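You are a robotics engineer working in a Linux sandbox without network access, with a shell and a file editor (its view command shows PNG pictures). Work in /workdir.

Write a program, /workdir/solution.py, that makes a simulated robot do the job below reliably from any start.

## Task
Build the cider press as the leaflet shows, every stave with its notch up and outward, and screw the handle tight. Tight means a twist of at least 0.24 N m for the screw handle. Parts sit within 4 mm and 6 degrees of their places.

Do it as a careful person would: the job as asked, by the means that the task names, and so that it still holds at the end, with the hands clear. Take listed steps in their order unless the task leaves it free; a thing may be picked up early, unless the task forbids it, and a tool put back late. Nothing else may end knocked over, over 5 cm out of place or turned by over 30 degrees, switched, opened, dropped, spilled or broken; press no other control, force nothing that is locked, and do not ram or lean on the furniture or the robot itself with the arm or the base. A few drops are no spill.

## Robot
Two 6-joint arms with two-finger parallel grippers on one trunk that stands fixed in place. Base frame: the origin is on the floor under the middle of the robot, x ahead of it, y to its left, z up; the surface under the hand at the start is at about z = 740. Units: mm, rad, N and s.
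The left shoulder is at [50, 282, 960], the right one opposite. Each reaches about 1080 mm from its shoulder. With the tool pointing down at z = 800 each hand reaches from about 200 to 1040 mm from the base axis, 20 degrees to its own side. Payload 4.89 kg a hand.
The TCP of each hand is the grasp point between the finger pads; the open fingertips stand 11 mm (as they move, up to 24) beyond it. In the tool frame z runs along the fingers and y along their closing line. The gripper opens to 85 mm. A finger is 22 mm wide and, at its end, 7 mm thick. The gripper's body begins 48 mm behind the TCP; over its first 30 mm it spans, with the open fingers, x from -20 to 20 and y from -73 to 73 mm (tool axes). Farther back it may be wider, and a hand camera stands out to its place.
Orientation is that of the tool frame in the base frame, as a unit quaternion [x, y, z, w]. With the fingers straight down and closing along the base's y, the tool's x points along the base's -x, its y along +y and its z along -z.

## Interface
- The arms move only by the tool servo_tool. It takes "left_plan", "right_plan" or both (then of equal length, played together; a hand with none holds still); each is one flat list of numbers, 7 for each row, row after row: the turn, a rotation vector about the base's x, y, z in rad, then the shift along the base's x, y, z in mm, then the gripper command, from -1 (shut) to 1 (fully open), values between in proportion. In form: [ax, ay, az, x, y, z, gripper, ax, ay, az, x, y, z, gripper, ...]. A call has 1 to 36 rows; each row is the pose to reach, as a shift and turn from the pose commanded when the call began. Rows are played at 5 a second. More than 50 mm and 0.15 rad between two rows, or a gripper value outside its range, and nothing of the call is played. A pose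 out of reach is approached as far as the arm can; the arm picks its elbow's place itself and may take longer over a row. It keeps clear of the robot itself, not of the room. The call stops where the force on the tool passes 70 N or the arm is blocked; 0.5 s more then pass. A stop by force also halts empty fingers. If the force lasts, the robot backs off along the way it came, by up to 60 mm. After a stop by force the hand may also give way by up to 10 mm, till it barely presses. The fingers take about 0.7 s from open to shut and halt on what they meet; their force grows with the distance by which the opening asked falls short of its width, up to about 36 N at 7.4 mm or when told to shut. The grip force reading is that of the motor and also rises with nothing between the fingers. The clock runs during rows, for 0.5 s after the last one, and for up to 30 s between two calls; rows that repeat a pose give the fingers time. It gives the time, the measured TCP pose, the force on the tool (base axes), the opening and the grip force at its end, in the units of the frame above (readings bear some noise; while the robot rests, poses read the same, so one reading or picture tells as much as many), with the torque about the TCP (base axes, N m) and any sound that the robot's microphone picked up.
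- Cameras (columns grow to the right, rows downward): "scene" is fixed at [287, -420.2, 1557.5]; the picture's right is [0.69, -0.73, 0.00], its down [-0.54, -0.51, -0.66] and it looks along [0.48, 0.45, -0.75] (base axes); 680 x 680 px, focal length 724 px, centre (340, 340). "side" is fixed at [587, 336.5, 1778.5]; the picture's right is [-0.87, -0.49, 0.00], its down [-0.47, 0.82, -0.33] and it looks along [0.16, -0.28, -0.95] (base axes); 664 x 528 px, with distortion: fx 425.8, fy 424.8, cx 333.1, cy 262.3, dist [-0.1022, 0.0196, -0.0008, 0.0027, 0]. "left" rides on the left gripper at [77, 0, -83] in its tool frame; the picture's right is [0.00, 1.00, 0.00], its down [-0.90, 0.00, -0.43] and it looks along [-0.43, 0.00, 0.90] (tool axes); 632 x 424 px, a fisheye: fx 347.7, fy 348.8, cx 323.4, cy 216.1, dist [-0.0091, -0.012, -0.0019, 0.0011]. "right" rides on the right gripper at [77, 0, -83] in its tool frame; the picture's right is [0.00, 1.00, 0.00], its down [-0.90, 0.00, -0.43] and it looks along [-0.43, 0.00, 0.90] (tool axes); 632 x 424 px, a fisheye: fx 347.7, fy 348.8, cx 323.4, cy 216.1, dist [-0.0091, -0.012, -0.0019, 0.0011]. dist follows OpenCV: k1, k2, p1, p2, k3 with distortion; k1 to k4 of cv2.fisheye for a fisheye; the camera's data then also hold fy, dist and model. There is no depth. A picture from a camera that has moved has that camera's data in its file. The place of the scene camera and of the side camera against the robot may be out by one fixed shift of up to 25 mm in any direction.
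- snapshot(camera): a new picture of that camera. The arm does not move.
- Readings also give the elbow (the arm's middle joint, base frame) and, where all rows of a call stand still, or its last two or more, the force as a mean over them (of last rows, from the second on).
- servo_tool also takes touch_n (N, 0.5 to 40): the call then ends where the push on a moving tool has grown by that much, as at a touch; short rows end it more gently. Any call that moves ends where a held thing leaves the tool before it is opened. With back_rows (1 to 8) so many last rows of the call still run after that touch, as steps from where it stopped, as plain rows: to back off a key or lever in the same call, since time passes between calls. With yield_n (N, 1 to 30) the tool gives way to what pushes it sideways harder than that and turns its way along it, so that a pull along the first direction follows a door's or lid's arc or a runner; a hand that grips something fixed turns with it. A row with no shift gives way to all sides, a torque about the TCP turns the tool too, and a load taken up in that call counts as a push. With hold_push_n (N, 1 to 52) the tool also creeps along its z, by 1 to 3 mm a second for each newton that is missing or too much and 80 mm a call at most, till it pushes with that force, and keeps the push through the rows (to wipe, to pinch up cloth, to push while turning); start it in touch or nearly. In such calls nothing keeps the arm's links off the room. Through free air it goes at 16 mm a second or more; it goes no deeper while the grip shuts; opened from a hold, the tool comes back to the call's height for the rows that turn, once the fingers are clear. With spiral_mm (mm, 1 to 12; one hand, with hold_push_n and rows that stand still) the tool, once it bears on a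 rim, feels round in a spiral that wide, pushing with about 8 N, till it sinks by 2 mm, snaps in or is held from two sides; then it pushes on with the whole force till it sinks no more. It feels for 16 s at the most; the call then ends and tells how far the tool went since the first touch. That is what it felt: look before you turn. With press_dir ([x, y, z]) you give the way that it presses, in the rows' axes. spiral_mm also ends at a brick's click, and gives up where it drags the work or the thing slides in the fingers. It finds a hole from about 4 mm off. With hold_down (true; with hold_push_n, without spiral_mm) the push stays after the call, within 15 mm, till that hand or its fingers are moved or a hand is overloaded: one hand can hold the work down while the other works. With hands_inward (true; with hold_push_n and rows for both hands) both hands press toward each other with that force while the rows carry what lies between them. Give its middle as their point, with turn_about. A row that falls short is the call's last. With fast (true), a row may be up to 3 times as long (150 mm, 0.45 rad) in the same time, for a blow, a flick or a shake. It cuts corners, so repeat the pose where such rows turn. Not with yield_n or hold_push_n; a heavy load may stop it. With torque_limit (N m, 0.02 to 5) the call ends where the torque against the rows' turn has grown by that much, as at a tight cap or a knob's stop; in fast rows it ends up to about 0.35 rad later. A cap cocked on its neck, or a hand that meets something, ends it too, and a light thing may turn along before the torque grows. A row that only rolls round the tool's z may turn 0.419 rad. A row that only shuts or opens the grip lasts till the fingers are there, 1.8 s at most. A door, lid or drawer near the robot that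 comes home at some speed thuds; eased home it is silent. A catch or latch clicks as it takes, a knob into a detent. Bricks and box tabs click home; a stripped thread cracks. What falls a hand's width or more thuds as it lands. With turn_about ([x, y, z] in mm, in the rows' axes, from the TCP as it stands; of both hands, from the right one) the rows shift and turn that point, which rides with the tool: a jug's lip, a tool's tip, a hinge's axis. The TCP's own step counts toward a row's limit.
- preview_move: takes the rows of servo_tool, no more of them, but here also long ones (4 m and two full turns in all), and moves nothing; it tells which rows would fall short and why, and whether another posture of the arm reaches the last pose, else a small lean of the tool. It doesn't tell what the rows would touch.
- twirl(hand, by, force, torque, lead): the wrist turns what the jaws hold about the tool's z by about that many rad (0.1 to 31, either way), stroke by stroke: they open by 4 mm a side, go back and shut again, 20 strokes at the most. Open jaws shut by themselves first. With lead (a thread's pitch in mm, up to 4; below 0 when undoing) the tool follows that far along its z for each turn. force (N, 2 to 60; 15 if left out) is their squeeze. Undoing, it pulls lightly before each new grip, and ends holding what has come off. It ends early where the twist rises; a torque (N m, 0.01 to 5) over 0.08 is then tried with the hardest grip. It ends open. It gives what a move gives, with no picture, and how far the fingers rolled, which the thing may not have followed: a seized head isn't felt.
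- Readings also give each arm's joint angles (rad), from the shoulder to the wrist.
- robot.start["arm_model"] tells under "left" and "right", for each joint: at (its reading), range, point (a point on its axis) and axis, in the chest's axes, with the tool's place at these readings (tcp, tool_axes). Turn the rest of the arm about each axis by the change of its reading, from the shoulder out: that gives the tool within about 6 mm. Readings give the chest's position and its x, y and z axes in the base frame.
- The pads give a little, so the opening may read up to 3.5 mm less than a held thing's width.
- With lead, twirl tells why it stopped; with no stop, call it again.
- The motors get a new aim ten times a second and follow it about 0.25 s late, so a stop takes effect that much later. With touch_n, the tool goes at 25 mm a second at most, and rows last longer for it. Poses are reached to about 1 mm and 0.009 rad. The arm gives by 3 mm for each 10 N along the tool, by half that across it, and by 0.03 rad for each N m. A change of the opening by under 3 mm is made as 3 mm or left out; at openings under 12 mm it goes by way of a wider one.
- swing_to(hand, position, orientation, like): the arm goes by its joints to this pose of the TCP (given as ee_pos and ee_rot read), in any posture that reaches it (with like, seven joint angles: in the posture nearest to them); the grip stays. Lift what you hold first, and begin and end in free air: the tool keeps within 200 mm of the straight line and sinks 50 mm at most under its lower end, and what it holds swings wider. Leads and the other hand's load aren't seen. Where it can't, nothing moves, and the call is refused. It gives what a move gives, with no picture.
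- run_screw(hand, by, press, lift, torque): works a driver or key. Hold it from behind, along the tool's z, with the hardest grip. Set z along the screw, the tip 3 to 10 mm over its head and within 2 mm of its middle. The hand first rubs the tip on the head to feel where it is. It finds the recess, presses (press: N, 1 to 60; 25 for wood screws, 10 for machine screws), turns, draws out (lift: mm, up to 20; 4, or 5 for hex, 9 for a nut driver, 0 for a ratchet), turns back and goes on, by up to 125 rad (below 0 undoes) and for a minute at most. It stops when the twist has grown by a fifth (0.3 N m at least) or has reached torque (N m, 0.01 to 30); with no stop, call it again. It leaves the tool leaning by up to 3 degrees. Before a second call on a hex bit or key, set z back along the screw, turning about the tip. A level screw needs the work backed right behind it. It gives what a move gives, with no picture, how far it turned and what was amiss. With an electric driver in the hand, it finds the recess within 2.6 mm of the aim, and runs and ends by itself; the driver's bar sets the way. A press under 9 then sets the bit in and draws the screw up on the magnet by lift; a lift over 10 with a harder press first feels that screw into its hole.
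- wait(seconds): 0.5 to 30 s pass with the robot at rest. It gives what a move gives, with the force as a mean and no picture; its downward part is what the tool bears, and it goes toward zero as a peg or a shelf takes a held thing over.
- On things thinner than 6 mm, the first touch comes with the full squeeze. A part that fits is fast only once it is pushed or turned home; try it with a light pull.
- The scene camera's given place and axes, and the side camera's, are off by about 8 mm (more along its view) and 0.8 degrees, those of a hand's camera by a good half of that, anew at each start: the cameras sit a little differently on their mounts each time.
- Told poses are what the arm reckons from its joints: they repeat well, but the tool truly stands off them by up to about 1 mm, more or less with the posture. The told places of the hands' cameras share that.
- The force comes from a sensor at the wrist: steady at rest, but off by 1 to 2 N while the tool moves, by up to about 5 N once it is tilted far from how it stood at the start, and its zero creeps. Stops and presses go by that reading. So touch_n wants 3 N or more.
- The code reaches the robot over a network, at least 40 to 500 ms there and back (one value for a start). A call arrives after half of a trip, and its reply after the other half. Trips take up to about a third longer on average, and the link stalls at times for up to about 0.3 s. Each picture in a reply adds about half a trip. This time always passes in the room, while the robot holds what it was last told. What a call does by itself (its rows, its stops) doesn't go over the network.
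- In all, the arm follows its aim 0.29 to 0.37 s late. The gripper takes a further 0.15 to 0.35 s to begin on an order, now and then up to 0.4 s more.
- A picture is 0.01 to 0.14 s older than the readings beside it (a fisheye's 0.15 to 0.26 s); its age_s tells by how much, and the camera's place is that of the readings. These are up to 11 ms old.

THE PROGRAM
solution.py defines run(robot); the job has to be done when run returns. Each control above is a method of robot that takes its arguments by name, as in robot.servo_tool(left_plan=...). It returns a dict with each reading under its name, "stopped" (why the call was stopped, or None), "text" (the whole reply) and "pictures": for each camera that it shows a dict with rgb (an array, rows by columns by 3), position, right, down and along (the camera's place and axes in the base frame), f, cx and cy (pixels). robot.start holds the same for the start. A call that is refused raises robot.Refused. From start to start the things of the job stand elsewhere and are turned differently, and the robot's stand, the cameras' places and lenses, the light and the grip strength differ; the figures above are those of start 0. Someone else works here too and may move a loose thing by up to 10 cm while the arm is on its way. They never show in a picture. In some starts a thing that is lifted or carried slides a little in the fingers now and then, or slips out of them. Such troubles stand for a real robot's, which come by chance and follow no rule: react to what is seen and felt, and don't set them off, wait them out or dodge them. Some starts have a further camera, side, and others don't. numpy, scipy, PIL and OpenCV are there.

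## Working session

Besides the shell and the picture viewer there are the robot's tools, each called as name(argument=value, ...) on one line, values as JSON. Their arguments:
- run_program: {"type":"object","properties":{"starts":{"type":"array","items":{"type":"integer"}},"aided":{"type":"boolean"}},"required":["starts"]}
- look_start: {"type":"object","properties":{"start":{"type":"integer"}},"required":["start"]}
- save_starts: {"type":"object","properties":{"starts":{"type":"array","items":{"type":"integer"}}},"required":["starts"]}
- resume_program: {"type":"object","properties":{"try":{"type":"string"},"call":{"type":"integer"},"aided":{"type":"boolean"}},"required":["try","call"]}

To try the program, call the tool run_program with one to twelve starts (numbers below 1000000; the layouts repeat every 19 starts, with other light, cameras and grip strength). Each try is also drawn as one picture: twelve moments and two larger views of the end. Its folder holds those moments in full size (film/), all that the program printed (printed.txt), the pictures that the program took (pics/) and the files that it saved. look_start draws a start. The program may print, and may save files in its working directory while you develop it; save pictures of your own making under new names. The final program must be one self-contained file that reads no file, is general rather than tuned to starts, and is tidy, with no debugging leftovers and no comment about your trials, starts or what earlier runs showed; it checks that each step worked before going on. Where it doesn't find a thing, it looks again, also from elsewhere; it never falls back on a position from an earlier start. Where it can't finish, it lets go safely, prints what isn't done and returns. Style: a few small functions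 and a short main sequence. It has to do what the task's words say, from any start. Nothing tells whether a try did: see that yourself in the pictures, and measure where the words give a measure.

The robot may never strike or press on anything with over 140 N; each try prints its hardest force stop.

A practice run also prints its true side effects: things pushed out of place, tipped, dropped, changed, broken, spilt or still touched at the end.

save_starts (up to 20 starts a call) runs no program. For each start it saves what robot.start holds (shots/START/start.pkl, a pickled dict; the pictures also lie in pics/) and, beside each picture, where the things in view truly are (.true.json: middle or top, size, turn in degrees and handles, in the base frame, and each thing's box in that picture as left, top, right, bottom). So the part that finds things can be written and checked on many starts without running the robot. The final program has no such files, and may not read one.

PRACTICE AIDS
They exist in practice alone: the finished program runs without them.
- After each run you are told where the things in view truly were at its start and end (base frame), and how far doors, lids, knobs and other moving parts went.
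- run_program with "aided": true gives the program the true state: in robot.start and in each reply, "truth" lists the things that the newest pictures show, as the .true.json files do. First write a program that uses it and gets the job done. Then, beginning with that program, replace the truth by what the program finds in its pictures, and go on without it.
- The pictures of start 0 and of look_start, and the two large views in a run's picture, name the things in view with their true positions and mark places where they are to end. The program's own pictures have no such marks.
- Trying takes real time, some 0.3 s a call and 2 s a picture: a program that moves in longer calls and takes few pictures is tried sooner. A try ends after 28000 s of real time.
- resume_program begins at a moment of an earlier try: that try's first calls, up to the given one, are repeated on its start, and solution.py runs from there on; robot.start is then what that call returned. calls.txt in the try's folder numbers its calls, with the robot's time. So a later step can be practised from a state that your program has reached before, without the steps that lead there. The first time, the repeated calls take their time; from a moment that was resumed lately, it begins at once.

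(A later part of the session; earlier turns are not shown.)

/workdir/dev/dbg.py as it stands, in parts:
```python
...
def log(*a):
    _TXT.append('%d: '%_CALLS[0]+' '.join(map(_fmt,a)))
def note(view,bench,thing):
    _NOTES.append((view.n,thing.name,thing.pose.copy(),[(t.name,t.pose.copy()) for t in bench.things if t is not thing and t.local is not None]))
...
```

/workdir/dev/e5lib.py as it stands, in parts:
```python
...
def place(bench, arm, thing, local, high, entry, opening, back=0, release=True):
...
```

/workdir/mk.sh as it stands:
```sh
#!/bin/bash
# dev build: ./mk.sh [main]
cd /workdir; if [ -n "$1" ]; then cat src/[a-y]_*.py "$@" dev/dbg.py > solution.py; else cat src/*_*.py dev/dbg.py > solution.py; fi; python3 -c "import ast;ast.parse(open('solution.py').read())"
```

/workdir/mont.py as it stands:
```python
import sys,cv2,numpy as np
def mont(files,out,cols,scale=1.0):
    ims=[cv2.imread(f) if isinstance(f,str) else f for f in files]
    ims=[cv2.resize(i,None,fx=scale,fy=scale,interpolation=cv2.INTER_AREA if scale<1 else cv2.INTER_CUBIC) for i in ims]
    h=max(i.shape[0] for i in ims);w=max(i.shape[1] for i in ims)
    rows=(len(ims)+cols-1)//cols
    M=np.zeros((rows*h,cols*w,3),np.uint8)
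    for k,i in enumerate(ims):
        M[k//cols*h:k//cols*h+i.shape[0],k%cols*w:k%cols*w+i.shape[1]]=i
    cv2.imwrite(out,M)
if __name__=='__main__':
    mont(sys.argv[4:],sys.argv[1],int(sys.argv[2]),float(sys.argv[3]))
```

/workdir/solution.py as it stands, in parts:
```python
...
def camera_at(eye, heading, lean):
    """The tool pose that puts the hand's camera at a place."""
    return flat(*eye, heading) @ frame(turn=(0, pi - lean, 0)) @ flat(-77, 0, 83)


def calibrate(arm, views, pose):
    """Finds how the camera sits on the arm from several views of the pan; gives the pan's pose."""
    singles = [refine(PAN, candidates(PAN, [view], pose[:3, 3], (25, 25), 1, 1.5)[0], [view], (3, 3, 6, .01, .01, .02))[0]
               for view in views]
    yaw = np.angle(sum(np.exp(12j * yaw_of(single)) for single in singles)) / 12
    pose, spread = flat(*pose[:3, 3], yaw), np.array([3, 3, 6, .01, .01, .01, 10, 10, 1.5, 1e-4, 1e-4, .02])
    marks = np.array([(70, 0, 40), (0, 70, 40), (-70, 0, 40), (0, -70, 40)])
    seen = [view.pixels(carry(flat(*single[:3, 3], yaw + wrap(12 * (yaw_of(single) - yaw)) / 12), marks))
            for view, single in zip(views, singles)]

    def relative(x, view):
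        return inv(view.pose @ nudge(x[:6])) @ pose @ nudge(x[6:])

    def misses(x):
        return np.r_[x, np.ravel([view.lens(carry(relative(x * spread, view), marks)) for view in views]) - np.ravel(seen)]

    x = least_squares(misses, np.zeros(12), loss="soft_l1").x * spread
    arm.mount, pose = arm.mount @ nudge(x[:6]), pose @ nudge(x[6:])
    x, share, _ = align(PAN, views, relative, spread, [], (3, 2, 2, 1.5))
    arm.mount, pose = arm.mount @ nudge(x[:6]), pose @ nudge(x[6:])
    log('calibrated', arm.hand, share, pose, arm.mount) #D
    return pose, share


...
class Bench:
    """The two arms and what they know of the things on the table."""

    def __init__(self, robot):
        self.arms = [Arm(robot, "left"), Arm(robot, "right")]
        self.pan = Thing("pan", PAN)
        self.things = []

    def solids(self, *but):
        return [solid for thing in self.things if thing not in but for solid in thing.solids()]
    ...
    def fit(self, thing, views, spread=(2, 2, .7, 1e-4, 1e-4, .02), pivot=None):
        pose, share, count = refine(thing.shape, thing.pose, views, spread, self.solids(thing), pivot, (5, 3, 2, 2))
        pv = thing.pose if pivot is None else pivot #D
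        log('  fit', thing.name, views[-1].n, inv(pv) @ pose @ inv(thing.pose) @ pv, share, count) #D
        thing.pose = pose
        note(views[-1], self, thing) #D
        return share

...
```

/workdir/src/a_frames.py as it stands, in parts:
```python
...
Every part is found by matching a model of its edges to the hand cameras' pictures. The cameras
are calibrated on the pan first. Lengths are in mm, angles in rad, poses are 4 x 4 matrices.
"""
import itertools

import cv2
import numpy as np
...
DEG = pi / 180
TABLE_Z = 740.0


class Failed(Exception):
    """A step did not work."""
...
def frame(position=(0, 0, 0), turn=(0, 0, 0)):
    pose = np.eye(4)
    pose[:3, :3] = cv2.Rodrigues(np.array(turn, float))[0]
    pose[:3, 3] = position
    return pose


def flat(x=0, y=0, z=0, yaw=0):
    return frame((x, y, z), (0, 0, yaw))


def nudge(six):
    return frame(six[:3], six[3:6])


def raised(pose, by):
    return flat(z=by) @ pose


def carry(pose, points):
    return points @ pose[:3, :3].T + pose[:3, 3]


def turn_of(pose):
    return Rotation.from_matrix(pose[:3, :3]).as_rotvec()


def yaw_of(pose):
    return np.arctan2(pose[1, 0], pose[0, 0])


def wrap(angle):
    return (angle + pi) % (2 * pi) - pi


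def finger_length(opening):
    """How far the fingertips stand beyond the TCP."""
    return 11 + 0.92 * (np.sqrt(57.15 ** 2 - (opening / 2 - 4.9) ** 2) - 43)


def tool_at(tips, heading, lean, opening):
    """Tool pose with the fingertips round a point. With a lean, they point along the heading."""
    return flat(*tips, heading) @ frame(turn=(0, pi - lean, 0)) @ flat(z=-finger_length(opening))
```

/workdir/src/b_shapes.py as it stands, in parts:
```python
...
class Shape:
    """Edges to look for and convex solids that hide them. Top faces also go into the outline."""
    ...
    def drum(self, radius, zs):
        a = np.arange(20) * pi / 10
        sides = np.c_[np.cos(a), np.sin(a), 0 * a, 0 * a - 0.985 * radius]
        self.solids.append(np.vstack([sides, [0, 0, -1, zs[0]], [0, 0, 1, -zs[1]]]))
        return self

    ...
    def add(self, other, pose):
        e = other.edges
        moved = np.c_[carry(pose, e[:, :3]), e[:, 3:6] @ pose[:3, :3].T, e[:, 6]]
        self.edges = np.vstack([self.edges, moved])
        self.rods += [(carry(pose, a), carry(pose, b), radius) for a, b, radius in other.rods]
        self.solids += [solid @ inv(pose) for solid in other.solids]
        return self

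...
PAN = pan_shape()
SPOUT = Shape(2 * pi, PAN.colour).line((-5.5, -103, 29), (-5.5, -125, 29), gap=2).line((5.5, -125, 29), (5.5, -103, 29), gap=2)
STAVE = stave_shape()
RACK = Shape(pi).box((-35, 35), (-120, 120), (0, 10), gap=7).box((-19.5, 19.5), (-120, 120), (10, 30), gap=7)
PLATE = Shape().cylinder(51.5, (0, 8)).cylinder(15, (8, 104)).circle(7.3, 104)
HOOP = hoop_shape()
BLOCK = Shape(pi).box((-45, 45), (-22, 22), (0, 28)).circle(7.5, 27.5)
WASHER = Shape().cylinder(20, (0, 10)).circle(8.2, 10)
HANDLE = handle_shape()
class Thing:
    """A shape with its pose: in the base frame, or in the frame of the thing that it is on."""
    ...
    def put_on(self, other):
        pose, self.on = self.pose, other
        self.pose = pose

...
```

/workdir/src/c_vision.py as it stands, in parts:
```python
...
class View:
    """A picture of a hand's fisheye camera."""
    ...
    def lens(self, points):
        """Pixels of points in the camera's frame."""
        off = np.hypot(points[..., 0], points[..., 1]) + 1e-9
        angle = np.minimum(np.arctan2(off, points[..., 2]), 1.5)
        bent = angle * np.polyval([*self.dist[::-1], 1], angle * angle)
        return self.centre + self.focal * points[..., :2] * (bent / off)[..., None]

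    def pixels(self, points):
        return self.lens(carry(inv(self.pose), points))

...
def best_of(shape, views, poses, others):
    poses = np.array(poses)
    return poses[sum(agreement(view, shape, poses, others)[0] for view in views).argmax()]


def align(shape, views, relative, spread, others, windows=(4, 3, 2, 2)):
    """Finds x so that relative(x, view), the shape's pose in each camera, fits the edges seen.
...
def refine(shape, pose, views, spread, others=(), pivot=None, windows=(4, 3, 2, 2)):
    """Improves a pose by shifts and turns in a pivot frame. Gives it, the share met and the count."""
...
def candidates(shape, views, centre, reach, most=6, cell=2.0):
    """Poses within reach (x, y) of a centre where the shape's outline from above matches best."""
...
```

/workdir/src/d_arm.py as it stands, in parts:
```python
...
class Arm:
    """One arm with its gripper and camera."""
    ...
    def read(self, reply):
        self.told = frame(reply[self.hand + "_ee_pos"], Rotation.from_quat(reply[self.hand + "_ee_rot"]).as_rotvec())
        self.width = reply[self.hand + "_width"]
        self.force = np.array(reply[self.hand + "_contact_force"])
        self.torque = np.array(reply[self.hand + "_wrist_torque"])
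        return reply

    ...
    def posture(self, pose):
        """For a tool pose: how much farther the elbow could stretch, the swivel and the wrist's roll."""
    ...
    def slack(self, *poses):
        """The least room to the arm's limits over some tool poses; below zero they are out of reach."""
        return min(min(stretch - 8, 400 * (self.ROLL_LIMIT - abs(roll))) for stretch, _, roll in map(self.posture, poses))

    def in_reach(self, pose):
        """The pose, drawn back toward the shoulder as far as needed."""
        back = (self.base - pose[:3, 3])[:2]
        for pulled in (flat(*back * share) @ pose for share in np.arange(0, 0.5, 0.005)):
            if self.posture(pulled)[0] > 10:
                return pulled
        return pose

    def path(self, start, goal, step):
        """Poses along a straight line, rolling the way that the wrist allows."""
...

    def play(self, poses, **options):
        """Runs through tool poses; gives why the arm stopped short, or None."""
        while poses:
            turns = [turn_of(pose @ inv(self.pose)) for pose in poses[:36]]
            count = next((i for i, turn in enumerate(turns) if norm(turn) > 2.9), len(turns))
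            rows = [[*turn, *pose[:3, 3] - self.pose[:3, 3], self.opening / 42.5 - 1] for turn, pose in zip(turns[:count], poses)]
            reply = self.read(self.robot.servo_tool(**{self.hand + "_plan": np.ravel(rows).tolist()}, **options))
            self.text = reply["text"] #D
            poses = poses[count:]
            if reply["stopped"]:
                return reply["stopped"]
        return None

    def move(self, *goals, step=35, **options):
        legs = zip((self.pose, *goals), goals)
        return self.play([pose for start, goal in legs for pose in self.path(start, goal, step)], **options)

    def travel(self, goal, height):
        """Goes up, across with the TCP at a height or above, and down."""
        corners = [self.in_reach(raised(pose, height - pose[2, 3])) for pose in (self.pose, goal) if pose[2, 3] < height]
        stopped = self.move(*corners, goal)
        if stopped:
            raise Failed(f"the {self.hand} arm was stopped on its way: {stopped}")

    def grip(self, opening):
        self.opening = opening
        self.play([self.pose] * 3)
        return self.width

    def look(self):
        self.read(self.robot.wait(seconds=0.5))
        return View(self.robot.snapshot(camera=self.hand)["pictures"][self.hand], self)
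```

View /workdir/v/a.png

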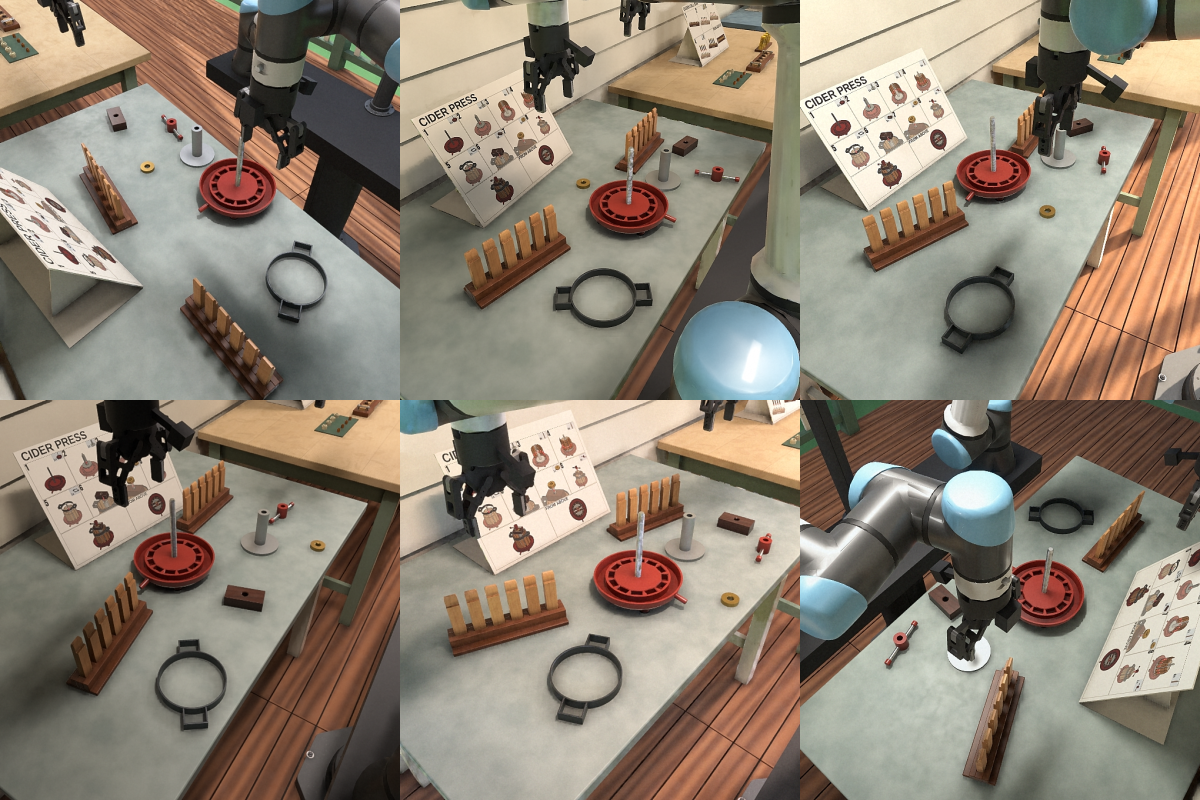

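```bash
cd /workdir && python3 - <<'E'
s=open('src/d_arm.py').read()
old=s[s.index("    def play(self"):]
new='''    def play(self, poses, **options):
        """Runs through tool poses; gives why the arm stopped short, or None."""
        while poses:
            turns = [turn_of(pose @ inv(self.pose)) for pose in poses[:36]]
            count = next((i for i, turn in enumerate(turns) if norm(turn) > 2.9), len(turns))
            rows = [[*turn, *pose[:3, 3] - self.pose[:3, 3], self.opening / 42.5 - 1] for turn, pose in zip(turns[:count], poses)]
            reply = self.read(self.robot.servo_tool(**{self.hand + "_plan": np.ravel(rows).tolist()}, **options))
            if reply["stopped"]:
                return reply["stopped"]
            if "out of reach" in reply["text"] and norm(poses[count - 1][:3, 3] - self.pose[:3, 3]) > 3:
                return "out of reach"
            poses = poses[count:]
        return None

    def push(self, goal, step, force):
        """Goes straight to a goal, but stops at a touch."""
        return self.play(self.path(self.pose, goal, step), touch_n=force)

    def move(self, *goals, step=35):
        """Goes through free air."""
        legs = zip((self.pose, *goals), goals)
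        stopped = self.play([pose for start, goal in legs for pose in self.path(start, goal, step)])
        if stopped:
            raise Failed(f"the {self.hand} arm was stopped: {stopped}")

    def travel(self, goal, height=CLEAR_Z):
        """Goes up, across with the TCP at a height or above, and down."""
        self.move(*[self.in_reach(raised(pose, height - pose[2, 3])) for pose in (self.pose, goal) if pose[2, 3] < height], goal)

    def grip(self, opening):
        self.opening = opening
        self.play([self.pose] * 3)

    def look(self):
        self.read(self.robot.wait(seconds=0.5))
        return View(self.robot.snapshot(camera=self.hand)["pictures"][self.hand], self)


'''
open('src/d_arm.py','w').write(s.replace(old,new))
s=open('src/a_frames.py').read()
s=s.replace("import itertools\n","import itertools\nfrom collections import namedtuple\n").replace("TABLE_Z = 740.0\n","TABLE_Z = 740.0\nCLEAR_Z = TABLE_Z + 250     # a hand this high passes over all parts\n")
open('src/a_frames.py','w').write(s)
E
cat > src/e_bench.py <<'E'
# ---------------------------------------------------------------- finding things

SURVEY = ((450, 200, -25), (580, 300, -15), (720, 230, -8))
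SLOTS = [flat(0, 38 * k - 95, 10) for k in range(6)]
LOOSE = {"hoop": HOOP, "plate": PLATE, "block": BLOCK, "handle": HANDLE, "washer": WASHER}
STANDING = (2, 2, .7, 1e-4, 1e-4, .02)      # how far a thing on the table may be off its pose


def camera_at(eye, heading, lean):
    """The tool pose that puts the hand's camera at a place."""
    return flat(*eye, heading) @ frame(turn=(0, pi - lean, 0)) @ flat(-77, 0, 83)


def calibrate(arm, views, pose):
    """Finds how the camera sits on the arm from several views of the pan; gives the pan's pose."""
    singles = [refine(PAN, candidates(PAN, [view], pose[:3, 3], (25, 25), 1, 1.5)[0], [view], (3, 3, 6, .01, .01, .02))[0]
               for view in views]
    yaw = np.angle(sum(np.exp(12j * yaw_of(single)) for single in singles)) / 12
    pose, spread = flat(*pose[:3, 3], yaw), np.array([3, 3, 6, .01, .01, .01, 10, 10, 1.5, 1e-4, 1e-4, .02])
    marks = np.array([(70, 0, 40), (0, 70, 40), (-70, 0, 40), (0, -70, 40)])
    seen = [view.pixels(carry(flat(*single[:3, 3], yaw + wrap(12 * (yaw_of(single) - yaw)) / 12), marks))
            for view, single in zip(views, singles)]

    def relative(x, view):
        return inv(view.pose @ nudge(x[:6])) @ pose @ nudge(x[6:])

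    def misses(x):
        return np.r_[x, np.ravel([view.lens(carry(relative(x * spread, view), marks)) for view in views]) - np.ravel(seen)]

    x = least_squares(misses, np.zeros(12), loss="soft_l1").x * spread
    arm.mount, pose = arm.mount @ nudge(x[:6]), pose @ nudge(x[6:])
    x, share, _ = align(PAN, views, relative, spread, [], (3, 2, 2, 1.5))
    arm.mount, pose = arm.mount @ nudge(x[:6]), pose @ nudge(x[6:])
    log('calibrated', arm.hand, share, pose, arm.mount) #D
    return pose, share


def merit(share, count):
    return share * count / (count + 100)


class Bench:
    """The two arms and what they know of the things on the table."""

    def __init__(self, robot):
        self.arms = [Arm(robot, "left"), Arm(robot, "right")]
        self.pan = Thing("pan", PAN)
        self.things = []

    def solids(self, *but):
        return [solid for thing in self.things if thing not in but for solid in thing.solids()]

    def loose(self, name):
        return [thing for thing in self.things if thing.name == name and thing.on is not self.pan]

    def park(self, arm):
        rest = tool_at((450, 470 * arm.side, 1070), 0, 0, 85)
        if norm(arm.pose[:3, 3] - rest[:3, 3]) > 10:
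            arm.travel(rest, 1050)

    def use(self, arm):
        self.park(self.arms[arm is self.arms[0]])

    def survey(self):
        views = []
        for arm in self.arms:
            self.use(arm)
            for x, y, lean in SURVEY:
                arm.travel(camera_at((x, y * arm.side, 1230), 0, lean * DEG), 1050)
                views.append(arm.look())
        return views

    def find(self, shape, views, centre=(600, 0), reach=(400, 620), but=()):
        others = self.solids(*but)
        fits = [refine(shape, pose, views, (4, 4, 1, 1e-4, 1e-4, .05), others)
                for pose in candidates(shape, views, (*centre, TABLE_Z), reach, 6, 2.5)]
        pose, share, count = max(fits, key=lambda fit: merit(*fit[1:]))
        log('find', pose, share, count) #D
        return pose if merit(share, count) > 0.4 else None

    def set_up(self):
        views = self.survey()
        pose = candidates(PAN, views, (600, 0, TABLE_Z), (400, 400), 1, 3.0)[0]
        for arm in self.arms[::-1]:
            self.use(arm)
            heading, close = np.arctan2(*(pose[:3, 3] - arm.base)[1::-1]), []
            for turn, lean, back in ((-100, 0, 0), (0, 25, 90), (0, -20, -20), (100, 0, 0)):
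                tips = carry(flat(*pose[:3, 3], heading), np.array([-back, 0, 235]))
                arm.travel(arm.in_reach(tool_at(tips, heading + turn * DEG, lean * DEG, 85)), 980)
                close.append(arm.look())
            seen, share = calibrate(arm, close, pose)
            if self.pan.local is None:
                pose = flat(*seen[:2, 3], TABLE_Z, yaw_of(seen))
            arm.offset = frame(pose[:3, 3] - seen[:3, 3])
            self.pan.pose = pose
        turned = [pose @ flat(yaw=k * pi / 6) for k in range(12)]
        shares = [merit(*refine(SPOUT, pose, close, [1e-4] * 6, windows=(2,))[1:]) for pose in turned]
        log('spout', np.array(shares)) #D
        self.pan.pose = turned[np.argmax(shares)]
        self.things.append(self.pan)
        full = Shape(2 * pi).add(RACK, flat())
        for slot in SLOTS:
            full.add(STAVE, slot)
        for _ in range(2):
            rack = Thing("rack", RACK, self.find(full, views))
            self.things += [rack] + [Thing("stave", STAVE, slot, rack) for slot in SLOTS]
        for name, shape in LOOSE.items():
            self.things.append(Thing(name, shape, self.find(shape, views)))

    def see(self, thing, view, spread=STANDING):
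        """Fits a thing to a picture. Tells whether it is there."""
        pose, share, count = refine(thing.shape, thing.pose, [view], spread, self.solids(thing), None, (5, 3, 2, 2))
        log('  see', thing.name, view.n, inv(thing.pose) @ pose, share, count) #D
        if share > 0.45:
            thing.pose = pose
        note(view, self, thing) #D
        return share > 0.45

    def search(self, arm, thing):
        """Looks for a thing anew: round its last place, then over the whole table."""
        centre, views = thing.pose[:2, 3], []
        heading = np.arctan2(*(centre - arm.base[:2])[::-1])
        for turn in (0, 1, -1):
            eye = carry(flat(*centre, 1130, heading + turn), np.array([-60, 0, 0]))
            arm.travel(arm.in_reach(camera_at(eye, heading + turn, -10 * DEG)))
            views.append(arm.look())
            pose = self.find(thing.shape, views, centre, (140, 140), [thing])
            if pose is not None:
                break
        else:
            pose = self.find(thing.shape, self.survey(), but=[thing])
        if pose is None:
            raise Failed(f"the {thing.name} is not to be found")
        thing.on, thing.local = None, pose

    def see_held(self, part, view):
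        """Fits a held part, which may have slid between the pads."""
        pivot, others = part.on.pose @ flat(z=15), self.solids(part)
        rest, spread = inv(pivot) @ part.pose, (1.5, 1, 1.5, .01, .03, .01)
        fits = [refine(part.shape, part.pose, [view], spread, others, pivot, (5, 3, 2, 2))]
        for angle in np.arange(-20, 21, 5) * DEG:
            slides = itertools.product(np.arange(-7.5, 8, 1.5), np.arange(-6, 13, 1.5), angle + np.arange(-2, 3) * DEG)
            pose = best_of(part.shape, [view], [pivot @ frame((x, 0, z), (0, a, 0)) @ rest for x, z, a in slides], others)
            fits.append(refine(part.shape, pose, [view], spread, others, pivot, (3, 2, 2)))
        pose, share, count = max(fits, key=lambda fit: merit(*fit[1:]) + 0.05 * (fit is fits[0]))
        log('  held', part.name, view.n, inv(pivot) @ pose @ inv(rest), share, count, 'SLID %.2f' % fits[0][1] if pose is not fits[0][0] else '', 'alt %.2f' % max(f[1] for f in fits[1:])) #D
        if share > 0.4:
            part.pose = pose
        note(view, self, part) #D
        if share <= 0.4:
            raise Failed(f"the {part.name} is not seen in the hand")


E
cat > src/f_job.py <<'E'
# ---------------------------------------------------------------- handling the parts

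# width: between the pads; grips: tool poses in the part's frame; hover: the height of the last look
# before gripping. Above its seat, a part first meets the press at entry, is clear of all at clear
# and is let go at release. From aside the camera sees past it to the pan.
Kind = namedtuple("Kind", "width grips hover entry clear release aside")
KINDS = {
    "plate": Kind(30, [tool_at((5.8, 0, 80), 0, 35 * DEG, 30)], 40, 160, 175, 0, 120),
    "stave": Kind(8, [tool_at((-2.5, side * (0.28 * lean - 2.8), 97.5), side * pi / 2, lean * DEG, 8)
                      for side in (1, -1) for lean in (20, 30)], 30, 16, 125, 0, 0),
    "hoop": Kind(33, [tool_at((80.5, 0, 9), side * pi / 2, 0, 33) for side in (1, -1)], 35, 20, 100, 12, 0),
    "block": Kind(44, [tool_at((0, 0, 10), 0, lean * DEG, 44) for lean in (0, 25)], 40, 56, 70, 0, 60),
    "washer": Kind(40, [tool_at((0, 0, 2), 0, 0, 40), tool_at((4, 0, 5.8), 0, 20 * DEG, 40)], 25, 28, 45, 0, 40),
    "handle": Kind(32, [tool_at((0, 0, 22), heading, 0, 32) for heading in (0, pi / 2)], 28, 18, 35, 11, 40),
}
SOCKETS = [flat(yaw=k * pi / 6) @ flat(60.5, 0, 24) for k in range(12)]
MISSES = [(0, 0), (0, 0), (0, 1.2), (0, -1.2), (1.2, 0), (-1.2, 0), (0, 2.4), (0, -2.4)]    # aims to try in turn


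def hand_points(opening):
    """Points on the outside of the gripper and its camera."""
    gap, tip = opening / 2, finger_length(opening)
    outline = [(11, gap + 7, tip), (11, gap + 13, tip - 8), (11, gap + 13, tip - 35), (20, gap + 34, tip - 44),
               (20, min(75, gap + 60), -60), (20, 0, -48)]
    points = [(i * x, j * y, z) for x, y, z in outline for i in (1, -1) for j in (1, -1)]
    return np.array(points + [(x, y, z) for x, z in ((60, -62), (100, -80)) for y in (-25, 0, 25)])


def clearance(points, solids):
    return min((points @ solid[:, :3].T + solid[:, 3]).max(axis=1).min() for solid in solids)


def easiest(arm, part, pose, grip, rise, solids=None):
    """Of the turns in which a part looks the same, the one that suits a grip best, after its score."""
    options = []
    for yaw in np.arange(0, 6.2, part.shape.period or pi / 12):
        tool = pose @ flat(yaw=yaw) @ grip
        score = min(60, arm.slack(tool, raised(tool, rise))) - 3 * abs(arm.posture(tool)[2])
        if solids:
            score -= 5 * max(0, 15 - clearance(carry(tool, hand_points(KINDS[part.name].width + 20)), solids))
        options.append((score, yaw))
    score, yaw = max(options)
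    return score, flat(yaw=yaw)


def plan(bench, name, seats):
    """Chooses the part, arm and grip for the first seat, so that the later seats can be served too."""
    parts, kind, pan = bench.loose(name), KINDS[name], bench.pan
    ways = list(itertools.product(bench.arms, kind.grips))
    walls = Shape().add(Shape().drum(101, (0, 42)), pan.pose).solids + bench.solids(*parts, *bench.loose("rack") * (name == "stave"))
    takes = [[easiest(arm, part, part.pose, grip, 60, walls) for arm, grip in ways] for part in parts]
    puts = [[easiest(arm, parts[0], pan.pose @ seat, grip, kind.clear) for arm, grip in ways] for seat in seats]
    score = np.minimum(*np.broadcast_arrays([[[s for s, _ in row]] for row in takes], [[s for s, _ in row] for row in puts]))
    score = score - [60 * (1 + grip[2, 2]) for _, grip in ways]
    score += [[[np.clip(0.1 * arm.side * part.pose[1, 3], -20, 5) for arm, _ in ways]] for part in parts]
    score[:, 0] += [8 * (grip[1, 3] > 0) * (name == "stave") for _, grip in ways]
    rows, columns = linear_sum_assignment(np.exp(-score.max(axis=2) / 30))
    i = rows[columns == 0][0]
    k = score[i, 0].argmax()
    parts[i].local = parts[i].local @ takes[i][k][1]
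    log('==', name, 12 - len(seats), ways[k][0].hand, score[i, 0, k], takes[i][k][0], puts[0][k][0], parts[i].pose, ways[k][1]) #D
    return parts[i], *ways[k], seats[0] @ puts[0][k][1]


def pick(bench, arm, part, grip):
    """Takes a part and lifts it."""
    kind = KINDS[part.name]
    bench.use(arm)
    arm.opening = kind.width + (20 if part.on is None else 14)
    arm.travel(arm.in_reach(raised(part.pose @ grip, kind.hover + 40) @ flat(z=-40)))
    for rise in (kind.hover, 3):
        view = arm.look()
        if not (bench.see(part, view) if part.on is None else
                bench.see(part.on, view) and bench.see(part, view, (1, 1, 1, 1e-4, 1e-4, .005))):
            raise Failed(f"the {part.name} is not where it was")
        if rise > 3:
            arm.move(raised(part.pose @ grip, rise))
    for _ in range(2):
        stopped = arm.push(part.pose @ grip, 5, 6)
        log('down', stopped, inv(part.pose @ grip) @ arm.pose, arm.force) #D
        if not stopped:
            break
    if norm((inv(part.pose @ grip) @ arm.pose)[:3, 3]) > 2.5:
        raise Failed(f"the fingers did not get round the {part.name}")
    arm.grip(0)
    log('shut', arm.width, arm.force) #D
    if abs(arm.width - kind.width) > 3:
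        raise Failed(f"the fingers missed the {part.name}")
    part.put_on(arm)
    shift = (part.local @ grip)[:3, 3]
    part.local = frame(shift * [1, 0, 1]) @ inv(grip)
    arm.move(raised(arm.pose, 35), step=8)
    log('lifted', arm.width, arm.force) #D
    bench.see_held(part, arm.look())


def bring(bench, arm, part, seat):
    """Carries a held part to a place just over its seat."""
    kind, pan = KINDS[part.name], bench.pan

    def over(rise):
        return raised(pan.pose @ seat, rise) @ inv(part.local)

    tool = over(kind.clear)
    back = np.array([*tool[:2, 0] / norm(tool[:2, 0]), 0])
    arm.travel(arm.in_reach(frame(kind.aside * back) @ tool), TABLE_Z + 215 + arm.pose[2, 3] - part.pose[2, 3])
    view = arm.look()
    bench.see_held(part, view)
    if not bench.see(pan, view):
        raise Failed("the pan is not where it was")
    arm.move(over(kind.clear), over(kind.entry + 7), step=20)


def lower(arm, part, goal, step):
    """Pushes a held part down toward a height for as long as it goes on. Gives what is left."""
    left = np.inf
    while left - (part.pose[2, 3] - goal) > 1:
        left = part.pose[2, 3] - goal
        stopped = arm.push(raised(arm.pose, -left), step, 7)
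        log('lower', stopped, part.pose[2, 3] - goal, arm.force, arm.torque) #D
        if not stopped or part.pose[2, 3] - goal < 2.5:
            break
    return part.pose[2, 3] - goal


def insert(bench, arm, part, seat):
    """Lines a held part up and lowers it to its seat; where it meets a rim, tries again close by."""
    kind, pan = KINDS[part.name], bench.pan
    for miss in MISSES:
        view = arm.look()
        bench.see_held(part, view)
        if not kind.aside:
            bench.see(pan, view)
        goal = pan.pose @ seat @ flat(*miss)
        arm.move(raised(goal, kind.entry + 4) @ inv(part.local), step=10)
        for _ in range(3):
            off = (goal[:3, 3] - part.pose[:3, 3]) * [1, 1, 0]
            if norm(off) > 0.5:
                arm.move(frame(off) @ arm.pose)
        log('over', miss, inv(goal) @ part.pose, arm.force) #D
        if lower(arm, part, goal[2, 3] + kind.entry - 6, 1.5) < 2 and lower(arm, part, goal[2, 3] + kind.release - 2, 4) < 3.5:
            bench.see_held(part, arm.look())
            log('seated', inv(goal) @ part.pose) #D
            if part.pose[2, 3] - goal[2, 3] < kind.release + 2.5:
                return
        log('MISS') #D
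        arm.move(raised(arm.pose, goal[2, 3] + kind.entry + 7 - part.pose[2, 3]), step=8)
    raise Failed(f"the {part.name} does not go in")


def tighten(bench, arm, part, seat):
    for _ in range(6):
        reply = arm.read(arm.robot.twirl(hand=arm.hand, by=15, force=20, torque=0.35, lead=1.75))
        log('twirl', reply['stopped'], inv(bench.pan.pose) @ arm.pose, arm.width, arm.force) #D
        if reply["stopped"]:
            break
    arm.grip(0)
    stopped = arm.play([arm.pose @ flat(yaw=0.02 * k) for k in range(1, 16)], torque_limit=0.3)
    log('twist', stopped, arm.torque, arm.force, arm.width) #D
    arm.read(arm.robot.wait(seconds=1)) #D
    log('twist', arm.torque, arm.force, arm.width) #D


def release(bench, arm, part, seat):
    """Lets go of a part, backs off and checks that it sits right."""
    part.on, part.local = bench.pan, seat
    arm.grip(KINDS[part.name].width + (10 if part.name == "stave" else 14))
    arm.move(arm.pose @ flat(z=-45), step=10)
    view = arm.look()
    bench.see(bench.pan, view)
    if not bench.see(part, view, (1, 1, 1, .02, .02, .02)):
        log('NOT SEEN') #D
    log('sits', inv(seat) @ part.local) #D


def install(bench, name, seats):
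    """Puts a part on the first of the seats."""
    for _ in range(4):
        part, arm, grip, seat = plan(bench, name, seats)
        try:
            pick(bench, arm, part, grip)
            bring(bench, arm, part, seat)
            insert(bench, arm, part, seat)
            if name == "handle":
                tighten(bench, arm, part, seat)
            return release(bench, arm, part, seat)
        except Failed as trouble:
            print(trouble)
            log('TROUBLE', trouble) #D
            if part.on is arm and arm.width > 2:
                raise
            arm.move(raised(arm.pose, 40))
            bench.search(arm, part)
    raise Failed(f"the {name} is not in place")


def run(robot):
    bench = Bench(robot)
    try:
        bench.set_up()
        install(bench, "plate", [flat(z=40)])
        for k in range(12):
            install(bench, "stave", SOCKETS[k:])
        for name, z in (("hoop", 116), ("block", 144), ("washer", 172), ("handle", 182)):
            install(bench, name, [flat(z=z)])
        print("The press is built.")
    except Failed as trouble:
        print("Not done:", trouble)
        for arm in bench.arms: #D
            arm.look() #D
        return #D
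    for arm in bench.arms:
        bench.park(arm)
E
./mk.sh; python3 - <<'E'
exec(open('/workdir/dev/off.py').read())
for side in (1,-1):
    g=tool_at((-2.5, side * (0.28 * 20 - 2.8), 97.5), side * pi / 2, 20 * DEG, 8)
    print(side,g[:3,3],(g@[77,0,-83,1])[:3])
E
```

```text
1 [ -2.5   -5.41 120.06] [  -2.5  -106.16  171.72]
-1 [ -2.5    5.41 120.06] [ -2.5  106.16 171.72]
```

run_program(starts=[21,22])

```text
start 21: the program ran to its end; ended at 1070 s after 586 calls; force stops 0; side effects: none; picture: runs/012_start21/film.png
truly, at the start (base frame, mm): cider press pan middle [476.0, -38.0, 840.0], turned 89.0 degrees; basket stave middle [742.0, 351.0, 806.0], turned -179.0 degrees; basket stave middle [742.0, 313.0, 806.0], turned -179.0 degrees; basket stave middle [742.0, 275.0, 806.0], turned -179.0 degrees; basket stave middle [743.0, 237.0, 806.0], turned -179.0 degrees; basket stave middle [743.0, 199.0, 806.0], turned -179.0 degrees; basket stave middle [743.0, 161.0, 806.0], turned -179.0 degrees; basket stave middle [758.0, -146.0, 806.0], turned 174.0 degrees; basket stave middle [754.0, -184.0, 806.0], turned 174.0 degrees; basket stave middle [750.0, -221.0, 806.0], turned 174.0 degrees; basket stave middle [746.0, -259.0, 806.0], turned 174.0 degrees; basket stave middle [742.0, -297.0, 806.0], turned 174.0 degrees; basket stave middle [738.0, -335.0, 806.0], turned 174.0 degrees; basket hoop middle [531.0, 242.0, 750.0], turned -146.0 degrees; pressing plate middle [453.0, -227.0, 792.0], turned -77.0 degrees; pressing block middle [562.0, -513.0, 754.0], turned -106.0 degrees
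truly, at the end (base frame, mm): cider press pan middle [476.0, -38.0, 840.0], turned 89.0 degrees; basket stave middle [495.0, 13.0, 820.0], turned 59.0 degrees; basket stave middle [516.0, -8.0, 820.0], turned 29.0 degrees; basket stave middle [524.0, -39.0, 820.0], turned -1.0 degrees; basket stave middle [462.0, -98.0, 820.0], turned -91.0 degrees; basket stave middle [493.0, -91.0, 820.0], turned -60.0 degrees; basket stave middle [515.0, -69.0, 820.0], turned -30.0 degrees; basket stave middle [433.0, -90.0, 820.0], turned -121.0 degrees; basket stave middle [403.0, -37.0, 820.0], turned -180.0 degrees; basket stave middle [411.0, -7.0, 820.0], turned 149.0 degrees; basket stave middle [435.0, 15.0, 820.0], turned 119.0 degrees; basket stave middle [464.0, 23.0, 820.0], turned 89.0 degrees; basket stave middle [411.0, -67.0, 820.0], turned -150.0 degrees; basket hoop middle [463.0, -38.0, 866.0], turned -91.0 degrees; pressing plate middle [463.0, -38.0, 832.0], turned -34.0 degrees; pressing block middle [464.0, -39.0, 898.0], turned 88.0 degrees
The press is built.

start 22: the program ran to its end; ended at 1033 s after 574 calls; force stops 0; side effects: none; picture: runs/012_start22/film.png
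truly, at the start (base frame, mm): cider press pan middle [533.0, 58.0, 840.0], turned -108.0 degrees; basket stave middle [570.0, 434.0, 806.0], turned -164.0 degrees; basket stave middle [580.0, 398.0, 806.0], turned -164.0 degrees; basket stave middle [591.0, 361.0, 806.0], turned -164.0 degrees; basket stave middle [602.0, 325.0, 806.0], turned -164.0 degrees; basket stave middle [612.0, 288.0, 806.0], turned -164.0 degrees; basket stave middle [623.0, 252.0, 806.0], turned -164.0 degrees; basket stave middle [631.0, -144.0, 806.0], turned 175.0 degrees; basket stave middle [627.0, -182.0, 806.0], turned 175.0 degrees; basket stave middle [624.0, -220.0, 806.0], turned 175.0 degrees; basket stave middle [620.0, -258.0, 806.0], turned 175.0 degrees; basket stave middle [617.0, -296.0, 806.0], turned 175.0 degrees; basket stave middle [613.0, -333.0, 806.0], turned 175.0 degrees; basket hoop middle [385.0, 350.0, 750.0], turned -4.0 degrees; pressing plate middle [477.0, -160.0, 792.0], turned -102.0 degrees; pressing block middle [450.0, -373.0, 754.0], turned 68.0 degrees
truly, at the end (base frame, mm): cider press pan middle [533.0, 57.0, 840.0], turned -108.0 degrees; basket stave middle [603.0, 35.0, 820.0], turned -19.0 degrees; basket stave middle [558.0, -6.0, 820.0], turned -77.0 degrees; basket stave middle [604.0, 66.0, 820.0], turned 12.0 degrees; basket stave middle [586.0, 9.0, 820.0], turned -48.0 degrees; basket stave middle [486.0, 41.0, 820.0], turned -168.0 degrees; basket stave middle [500.0, 13.0, 820.0], turned -139.0 degrees; basket stave middle [488.0, 72.0, 820.0], turned 163.0 degrees; basket stave middle [504.0, 99.0, 820.0], turned 133.0 degrees; basket stave middle [532.0, 113.0, 820.0], turned 103.0 degrees; basket stave middle [563.0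, 111.0, 820.0], turned 72.0 degrees; basket stave middle [527.0, -4.0, 820.0], turned -107.0 degrees; basket stave middle [590.0, 94.0, 820.0], turned 42.0 degrees; basket hoop middle [545.0, 53.0, 866.0], turned -107.0 degrees; pressing plate middle [545.0, 54.0, 832.0], turned -90.0 degrees; pressing block middle [545.0, 54.0, 898.0], turned 72.0 degrees
The press is built.
```

View /workdir/runs/012_start22/film.png

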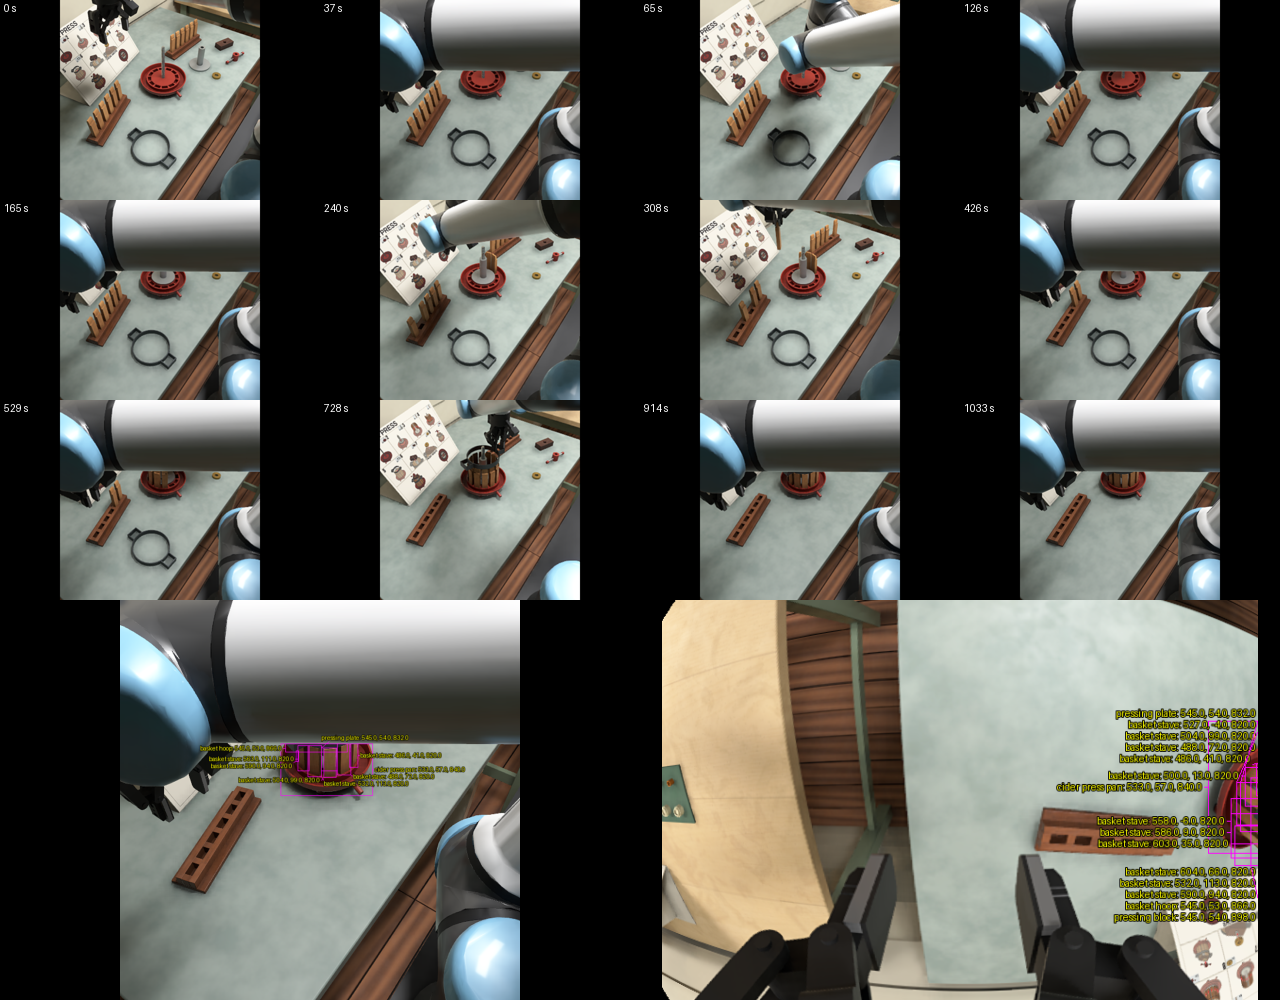

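```bash
cd /workdir; for s in 21 22; do grep -E "MISS|SLID|TROUBLE|NOT SEEN|sits|twi|seated" runs/012_start$s/log.txt | cut -c1-190; done
```

```text
70: seated [-0.9 -0.4 1.0|0.1 0.1 -0.4]
74: sits [-0.6 0.4 0.3|0.1 0.1 -0.0]
85:   held stave 23 [2.1 -0.2 -4.6|-0.1 -4.0 -0.0] 0.86 70 SLID 0.76 alt 0.86
98: seated [-0.1 0.7 1.5|0.3 0.2 -0.2]
102: sits [-0.3 0.2 1.0|-0.2 0.1 -0.3]
127: seated [-0.5 0.1 0.2|-0.0 0.1 -0.1]
131: sits [-0.3 0.1 0.4|0.0 0.1 -0.6]
155: seated [-0.1 0.4 0.3|0.3 -0.1 -0.1]
159: sits [-0.1 0.1 0.5|0.0 0.1 -0.2]
184: seated [-0.4 -0.4 0.5|-0.0 0.2 0.1]
188: sits [-0.5 0.2 0.5|-0.2 -0.1 -0.1]
210: seated [-0.4 0.4 0.8|0.0 0.2 -0.4]
214: sits [-0.4 -0.0 0.3|-0.5 0.1 -0.5]
236: seated [-0.8 1.6 1.0|0.7 0.1 -0.2]
240: sits [0.1 -0.1 0.2|-0.5 -0.0 0.9]
264: seated [-0.4 1.3 0.7|0.2 0.1 -0.7]
268: sits [-0.3 -0.3 0.6|-0.0 -0.2 0.1]
292: seated [-0.0 -0.1 0.7|-0.2 -0.1 -0.2]
296: sits [-0.1 -0.2 0.1|-0.0 -0.1 0.5]
321: seated [-0.6 -0.8 0.5|-0.5 -0.1 -0.4]
325: sits [0.1 0.4 0.4|-0.4 -0.4 1.1]
350: seated [-0.2 0.7 0.3|0.3 0.3 -0.1]
354: sits [0.3 0.1 0.9|0.0 -0.5 0.1]
380: seated [-0.2 -1.0 -0.2|0.1 0.0 -0.5]
384: sits [-0.4 0.7 0.4|-0.1 -0.0 -0.6]
406:   held stave 103 [3.8 -0.2 -6.0|-0.7 -12.5 0.5] 0.85 61 SLID 0.66 alt 0.85
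406: seated [1.3 -18.1 6.7|-13.0 -1.0 -0.5]
406: MISS
409:   held stave 104 [-3.6 -0.0 7.5|0.1 6.0 0.3] 0.83 64 SLID 0.67 alt 0.83
414: MISS
421: MISS
430:   held stave 107 [1.6 -0.0 -3.4|-0.1 -4.4 0.2] 0.73 63 SLID 0.59 alt 0.73
430: seated [0.7 -6.3 2.7|-4.9 -0.3 0.1]
430: MISS
433:   held stave 108 [-1.3 0.0 2.3|0.1 1.6 0.0] 0.79 67 SLID 0.75 alt 0.79
437: MISS
445: MISS
454: MISS
465: seated [-0.1 -0.2 0.8|-0.5 0.5 -0.2]
469: sits [-0.3 -0.2 -0.2|0.2 -0.0 0.2]
494: seated [0.4 0.2 9.5|-0.2 -0.5 -0.3]
498: sits [-0.1 -0.6 0.1|0.9 0.2 0.7]
522: seated [0.4 -0.1 -1.2|-0.1 -0.3 -0.2]
526: sits [-0.1 -0.4 -1.1|-0.2 -0.1 0.1]
548: seated [0.3 -0.4 0.4|0.1 0.1 0.1]
552: sits [0.2 -0.7 0.1|0.4 0.1 0.0]
575: seated [-0.1 0.6 10.9|0.0 0.1 -0.0]
576: twirl None [0.4 -0.4 234.0|-76.4 -162.8 -1.3] 48.30 (-0.10 -0.20 0.20)
577: twirl None [0.4 0.1 230.4|179.3 -15.3 0.6] 48.30 (-0.60 0.30 -0.30)
578: twirl the twist at the wrist rose to the torque asked for [0.1 0.2 228.4|109.1 143.1 0.9] 47.90 (-0.60 0.00 -0.20)
580: twist stopped in row 3 (right hand): the torque grew by the amount asked; the commanded pose is now the measured one (-0.04 -0.05 0.01) (-0.20 0.10 0.50) 31.10
581: twist (-0.04 -0.07 0.02) (-0.70 -0.20 1.00) 31.10
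585: sits [0.1 0.2 0.1|0.2 -0.0 0.1]
70: seated [-0.7 0.1 0.8|-0.1 0.1 0.4]
74: sits [-0.3 0.3 0.3|0.0 -0.0 -0.0]
99: seated [-0.1 -1.1 -0.6|-0.5 0.3 0.0]
103: sits [-1.0 0.4 0.0|-0.1 0.7 0.8]
128: seated [-0.0 -1.8 0.2|-0.9 0.1 -0.3]
132: sits [-0.2 -0.4 0.3|-0.6 -0.1 -0.2]
156: seated [-0.5 0.9 0.2|0.1 0.1 0.1]
160: sits [-0.4 -0.1 0.1|-0.2 0.1 0.3]
184: seated [0.2 0.6 0.4|0.4 0.1 0.3]
188: sits [0.5 0.0 0.8|-0.6 -0.6 1.1]
213: seated [0.3 -0.2 0.1|-0.2 0.1 0.0]
217: sits [-0.5 0.1 0.1|0.0 0.2 -0.7]
243: seated [-0.1 0.3 0.3|0.1 0.0 -0.2]
247: sits [-0.2 0.0 0.5|-0.6 0.1 -0.8]
270: seated [-0.5 -0.9 0.2|-0.4 0.0 0.2]
274: sits [-0.3 -0.1 0.1|-0.2 0.3 -0.1]
296: seated [-0.1 -0.2 0.7|-0.0 0.1 -0.2]
300: sits [-0.1 0.0 0.6|0.1 0.1 -0.4]
325: seated [-0.6 -0.3 0.4|0.2 0.3 -0.8]
329: sits [0.1 -0.3 0.6|-0.1 -0.0 -0.2]
351: seated [-0.0 -0.5 0.0|-0.0 0.0 -0.7]
355: sits [-0.3 -0.1 0.3|0.3 0.1 0.2]
381: seated [-0.7 -1.1 0.2|-0.4 -0.1 -0.5]
385: sits [-0.2 -0.5 0.1|-0.1 0.1 0.1]
403:   held stave 102 [1.5 0.0 -0.3|0.4 -11.1 -0.3] 0.82 71 SLID 0.64 alt 0.82
409: MISS
416: MISS
423: MISS
429: MISS
438: MISS
445: MISS
456: seated [1.6 2.6 -0.7|0.9 -0.1 -0.1]
460: sits [2.3 0.1 0.4|0.0 -1.4 -0.1]
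482: seated [0.2 -0.3 11.1|0.1 -0.0 -0.2]
486: sits [0.5 0.6 -0.0|1.2 0.2 0.5]
510: seated [0.9 0.3 -0.0|-0.4 0.1 0.0]
514: sits [1.0 0.2 -0.7|0.1 0.1 0.0]
536:   held washer 130 [0.4 0.0 -0.5|-0.0 0.7 0.0] 0.93 46 SLID 1.00 alt 1.00
536: seated [0.1 -0.0 0.7|-0.1 0.6 -0.2]
540: sits [0.4 0.1 0.2|0.1 -0.4 -0.0]
554:   held handle 135 [0.2 -0.0 6.7|-0.1 0.1 0.3] 0.78 114 SLID 0.27 alt 0.78
563: seated [-0.6 0.3 10.7|-0.0 -0.0 0.2]
564: twirl None [-0.8 -0.3 240.5|-162.9 75.4 0.1] 47.50 (0.10 -0.10 0.60)
565: twirl None [-0.1 -0.4 237.0|14.1 179.4 0.7] 47.50 (0.30 0.20 0.50)
566: twirl the twist at the wrist rose to the torque asked for [-0.3 -0.5 235.0|-154.2 91.8 -0.8] 46.70 (0.40 0.30 0.90)
568: twist stopped in row 3 (right hand): the torque grew by the amount asked; the commanded pose is now the measured one (-0.01 0.07 0.06) (0.00 -0.10 0.60) 31.30
569: twist (0.22 0.02 0.25) (0.40 0.00 0.70) 31.30
573: sits [-0.1 0.6 0.3|0.5 0.1 -1.1]
```

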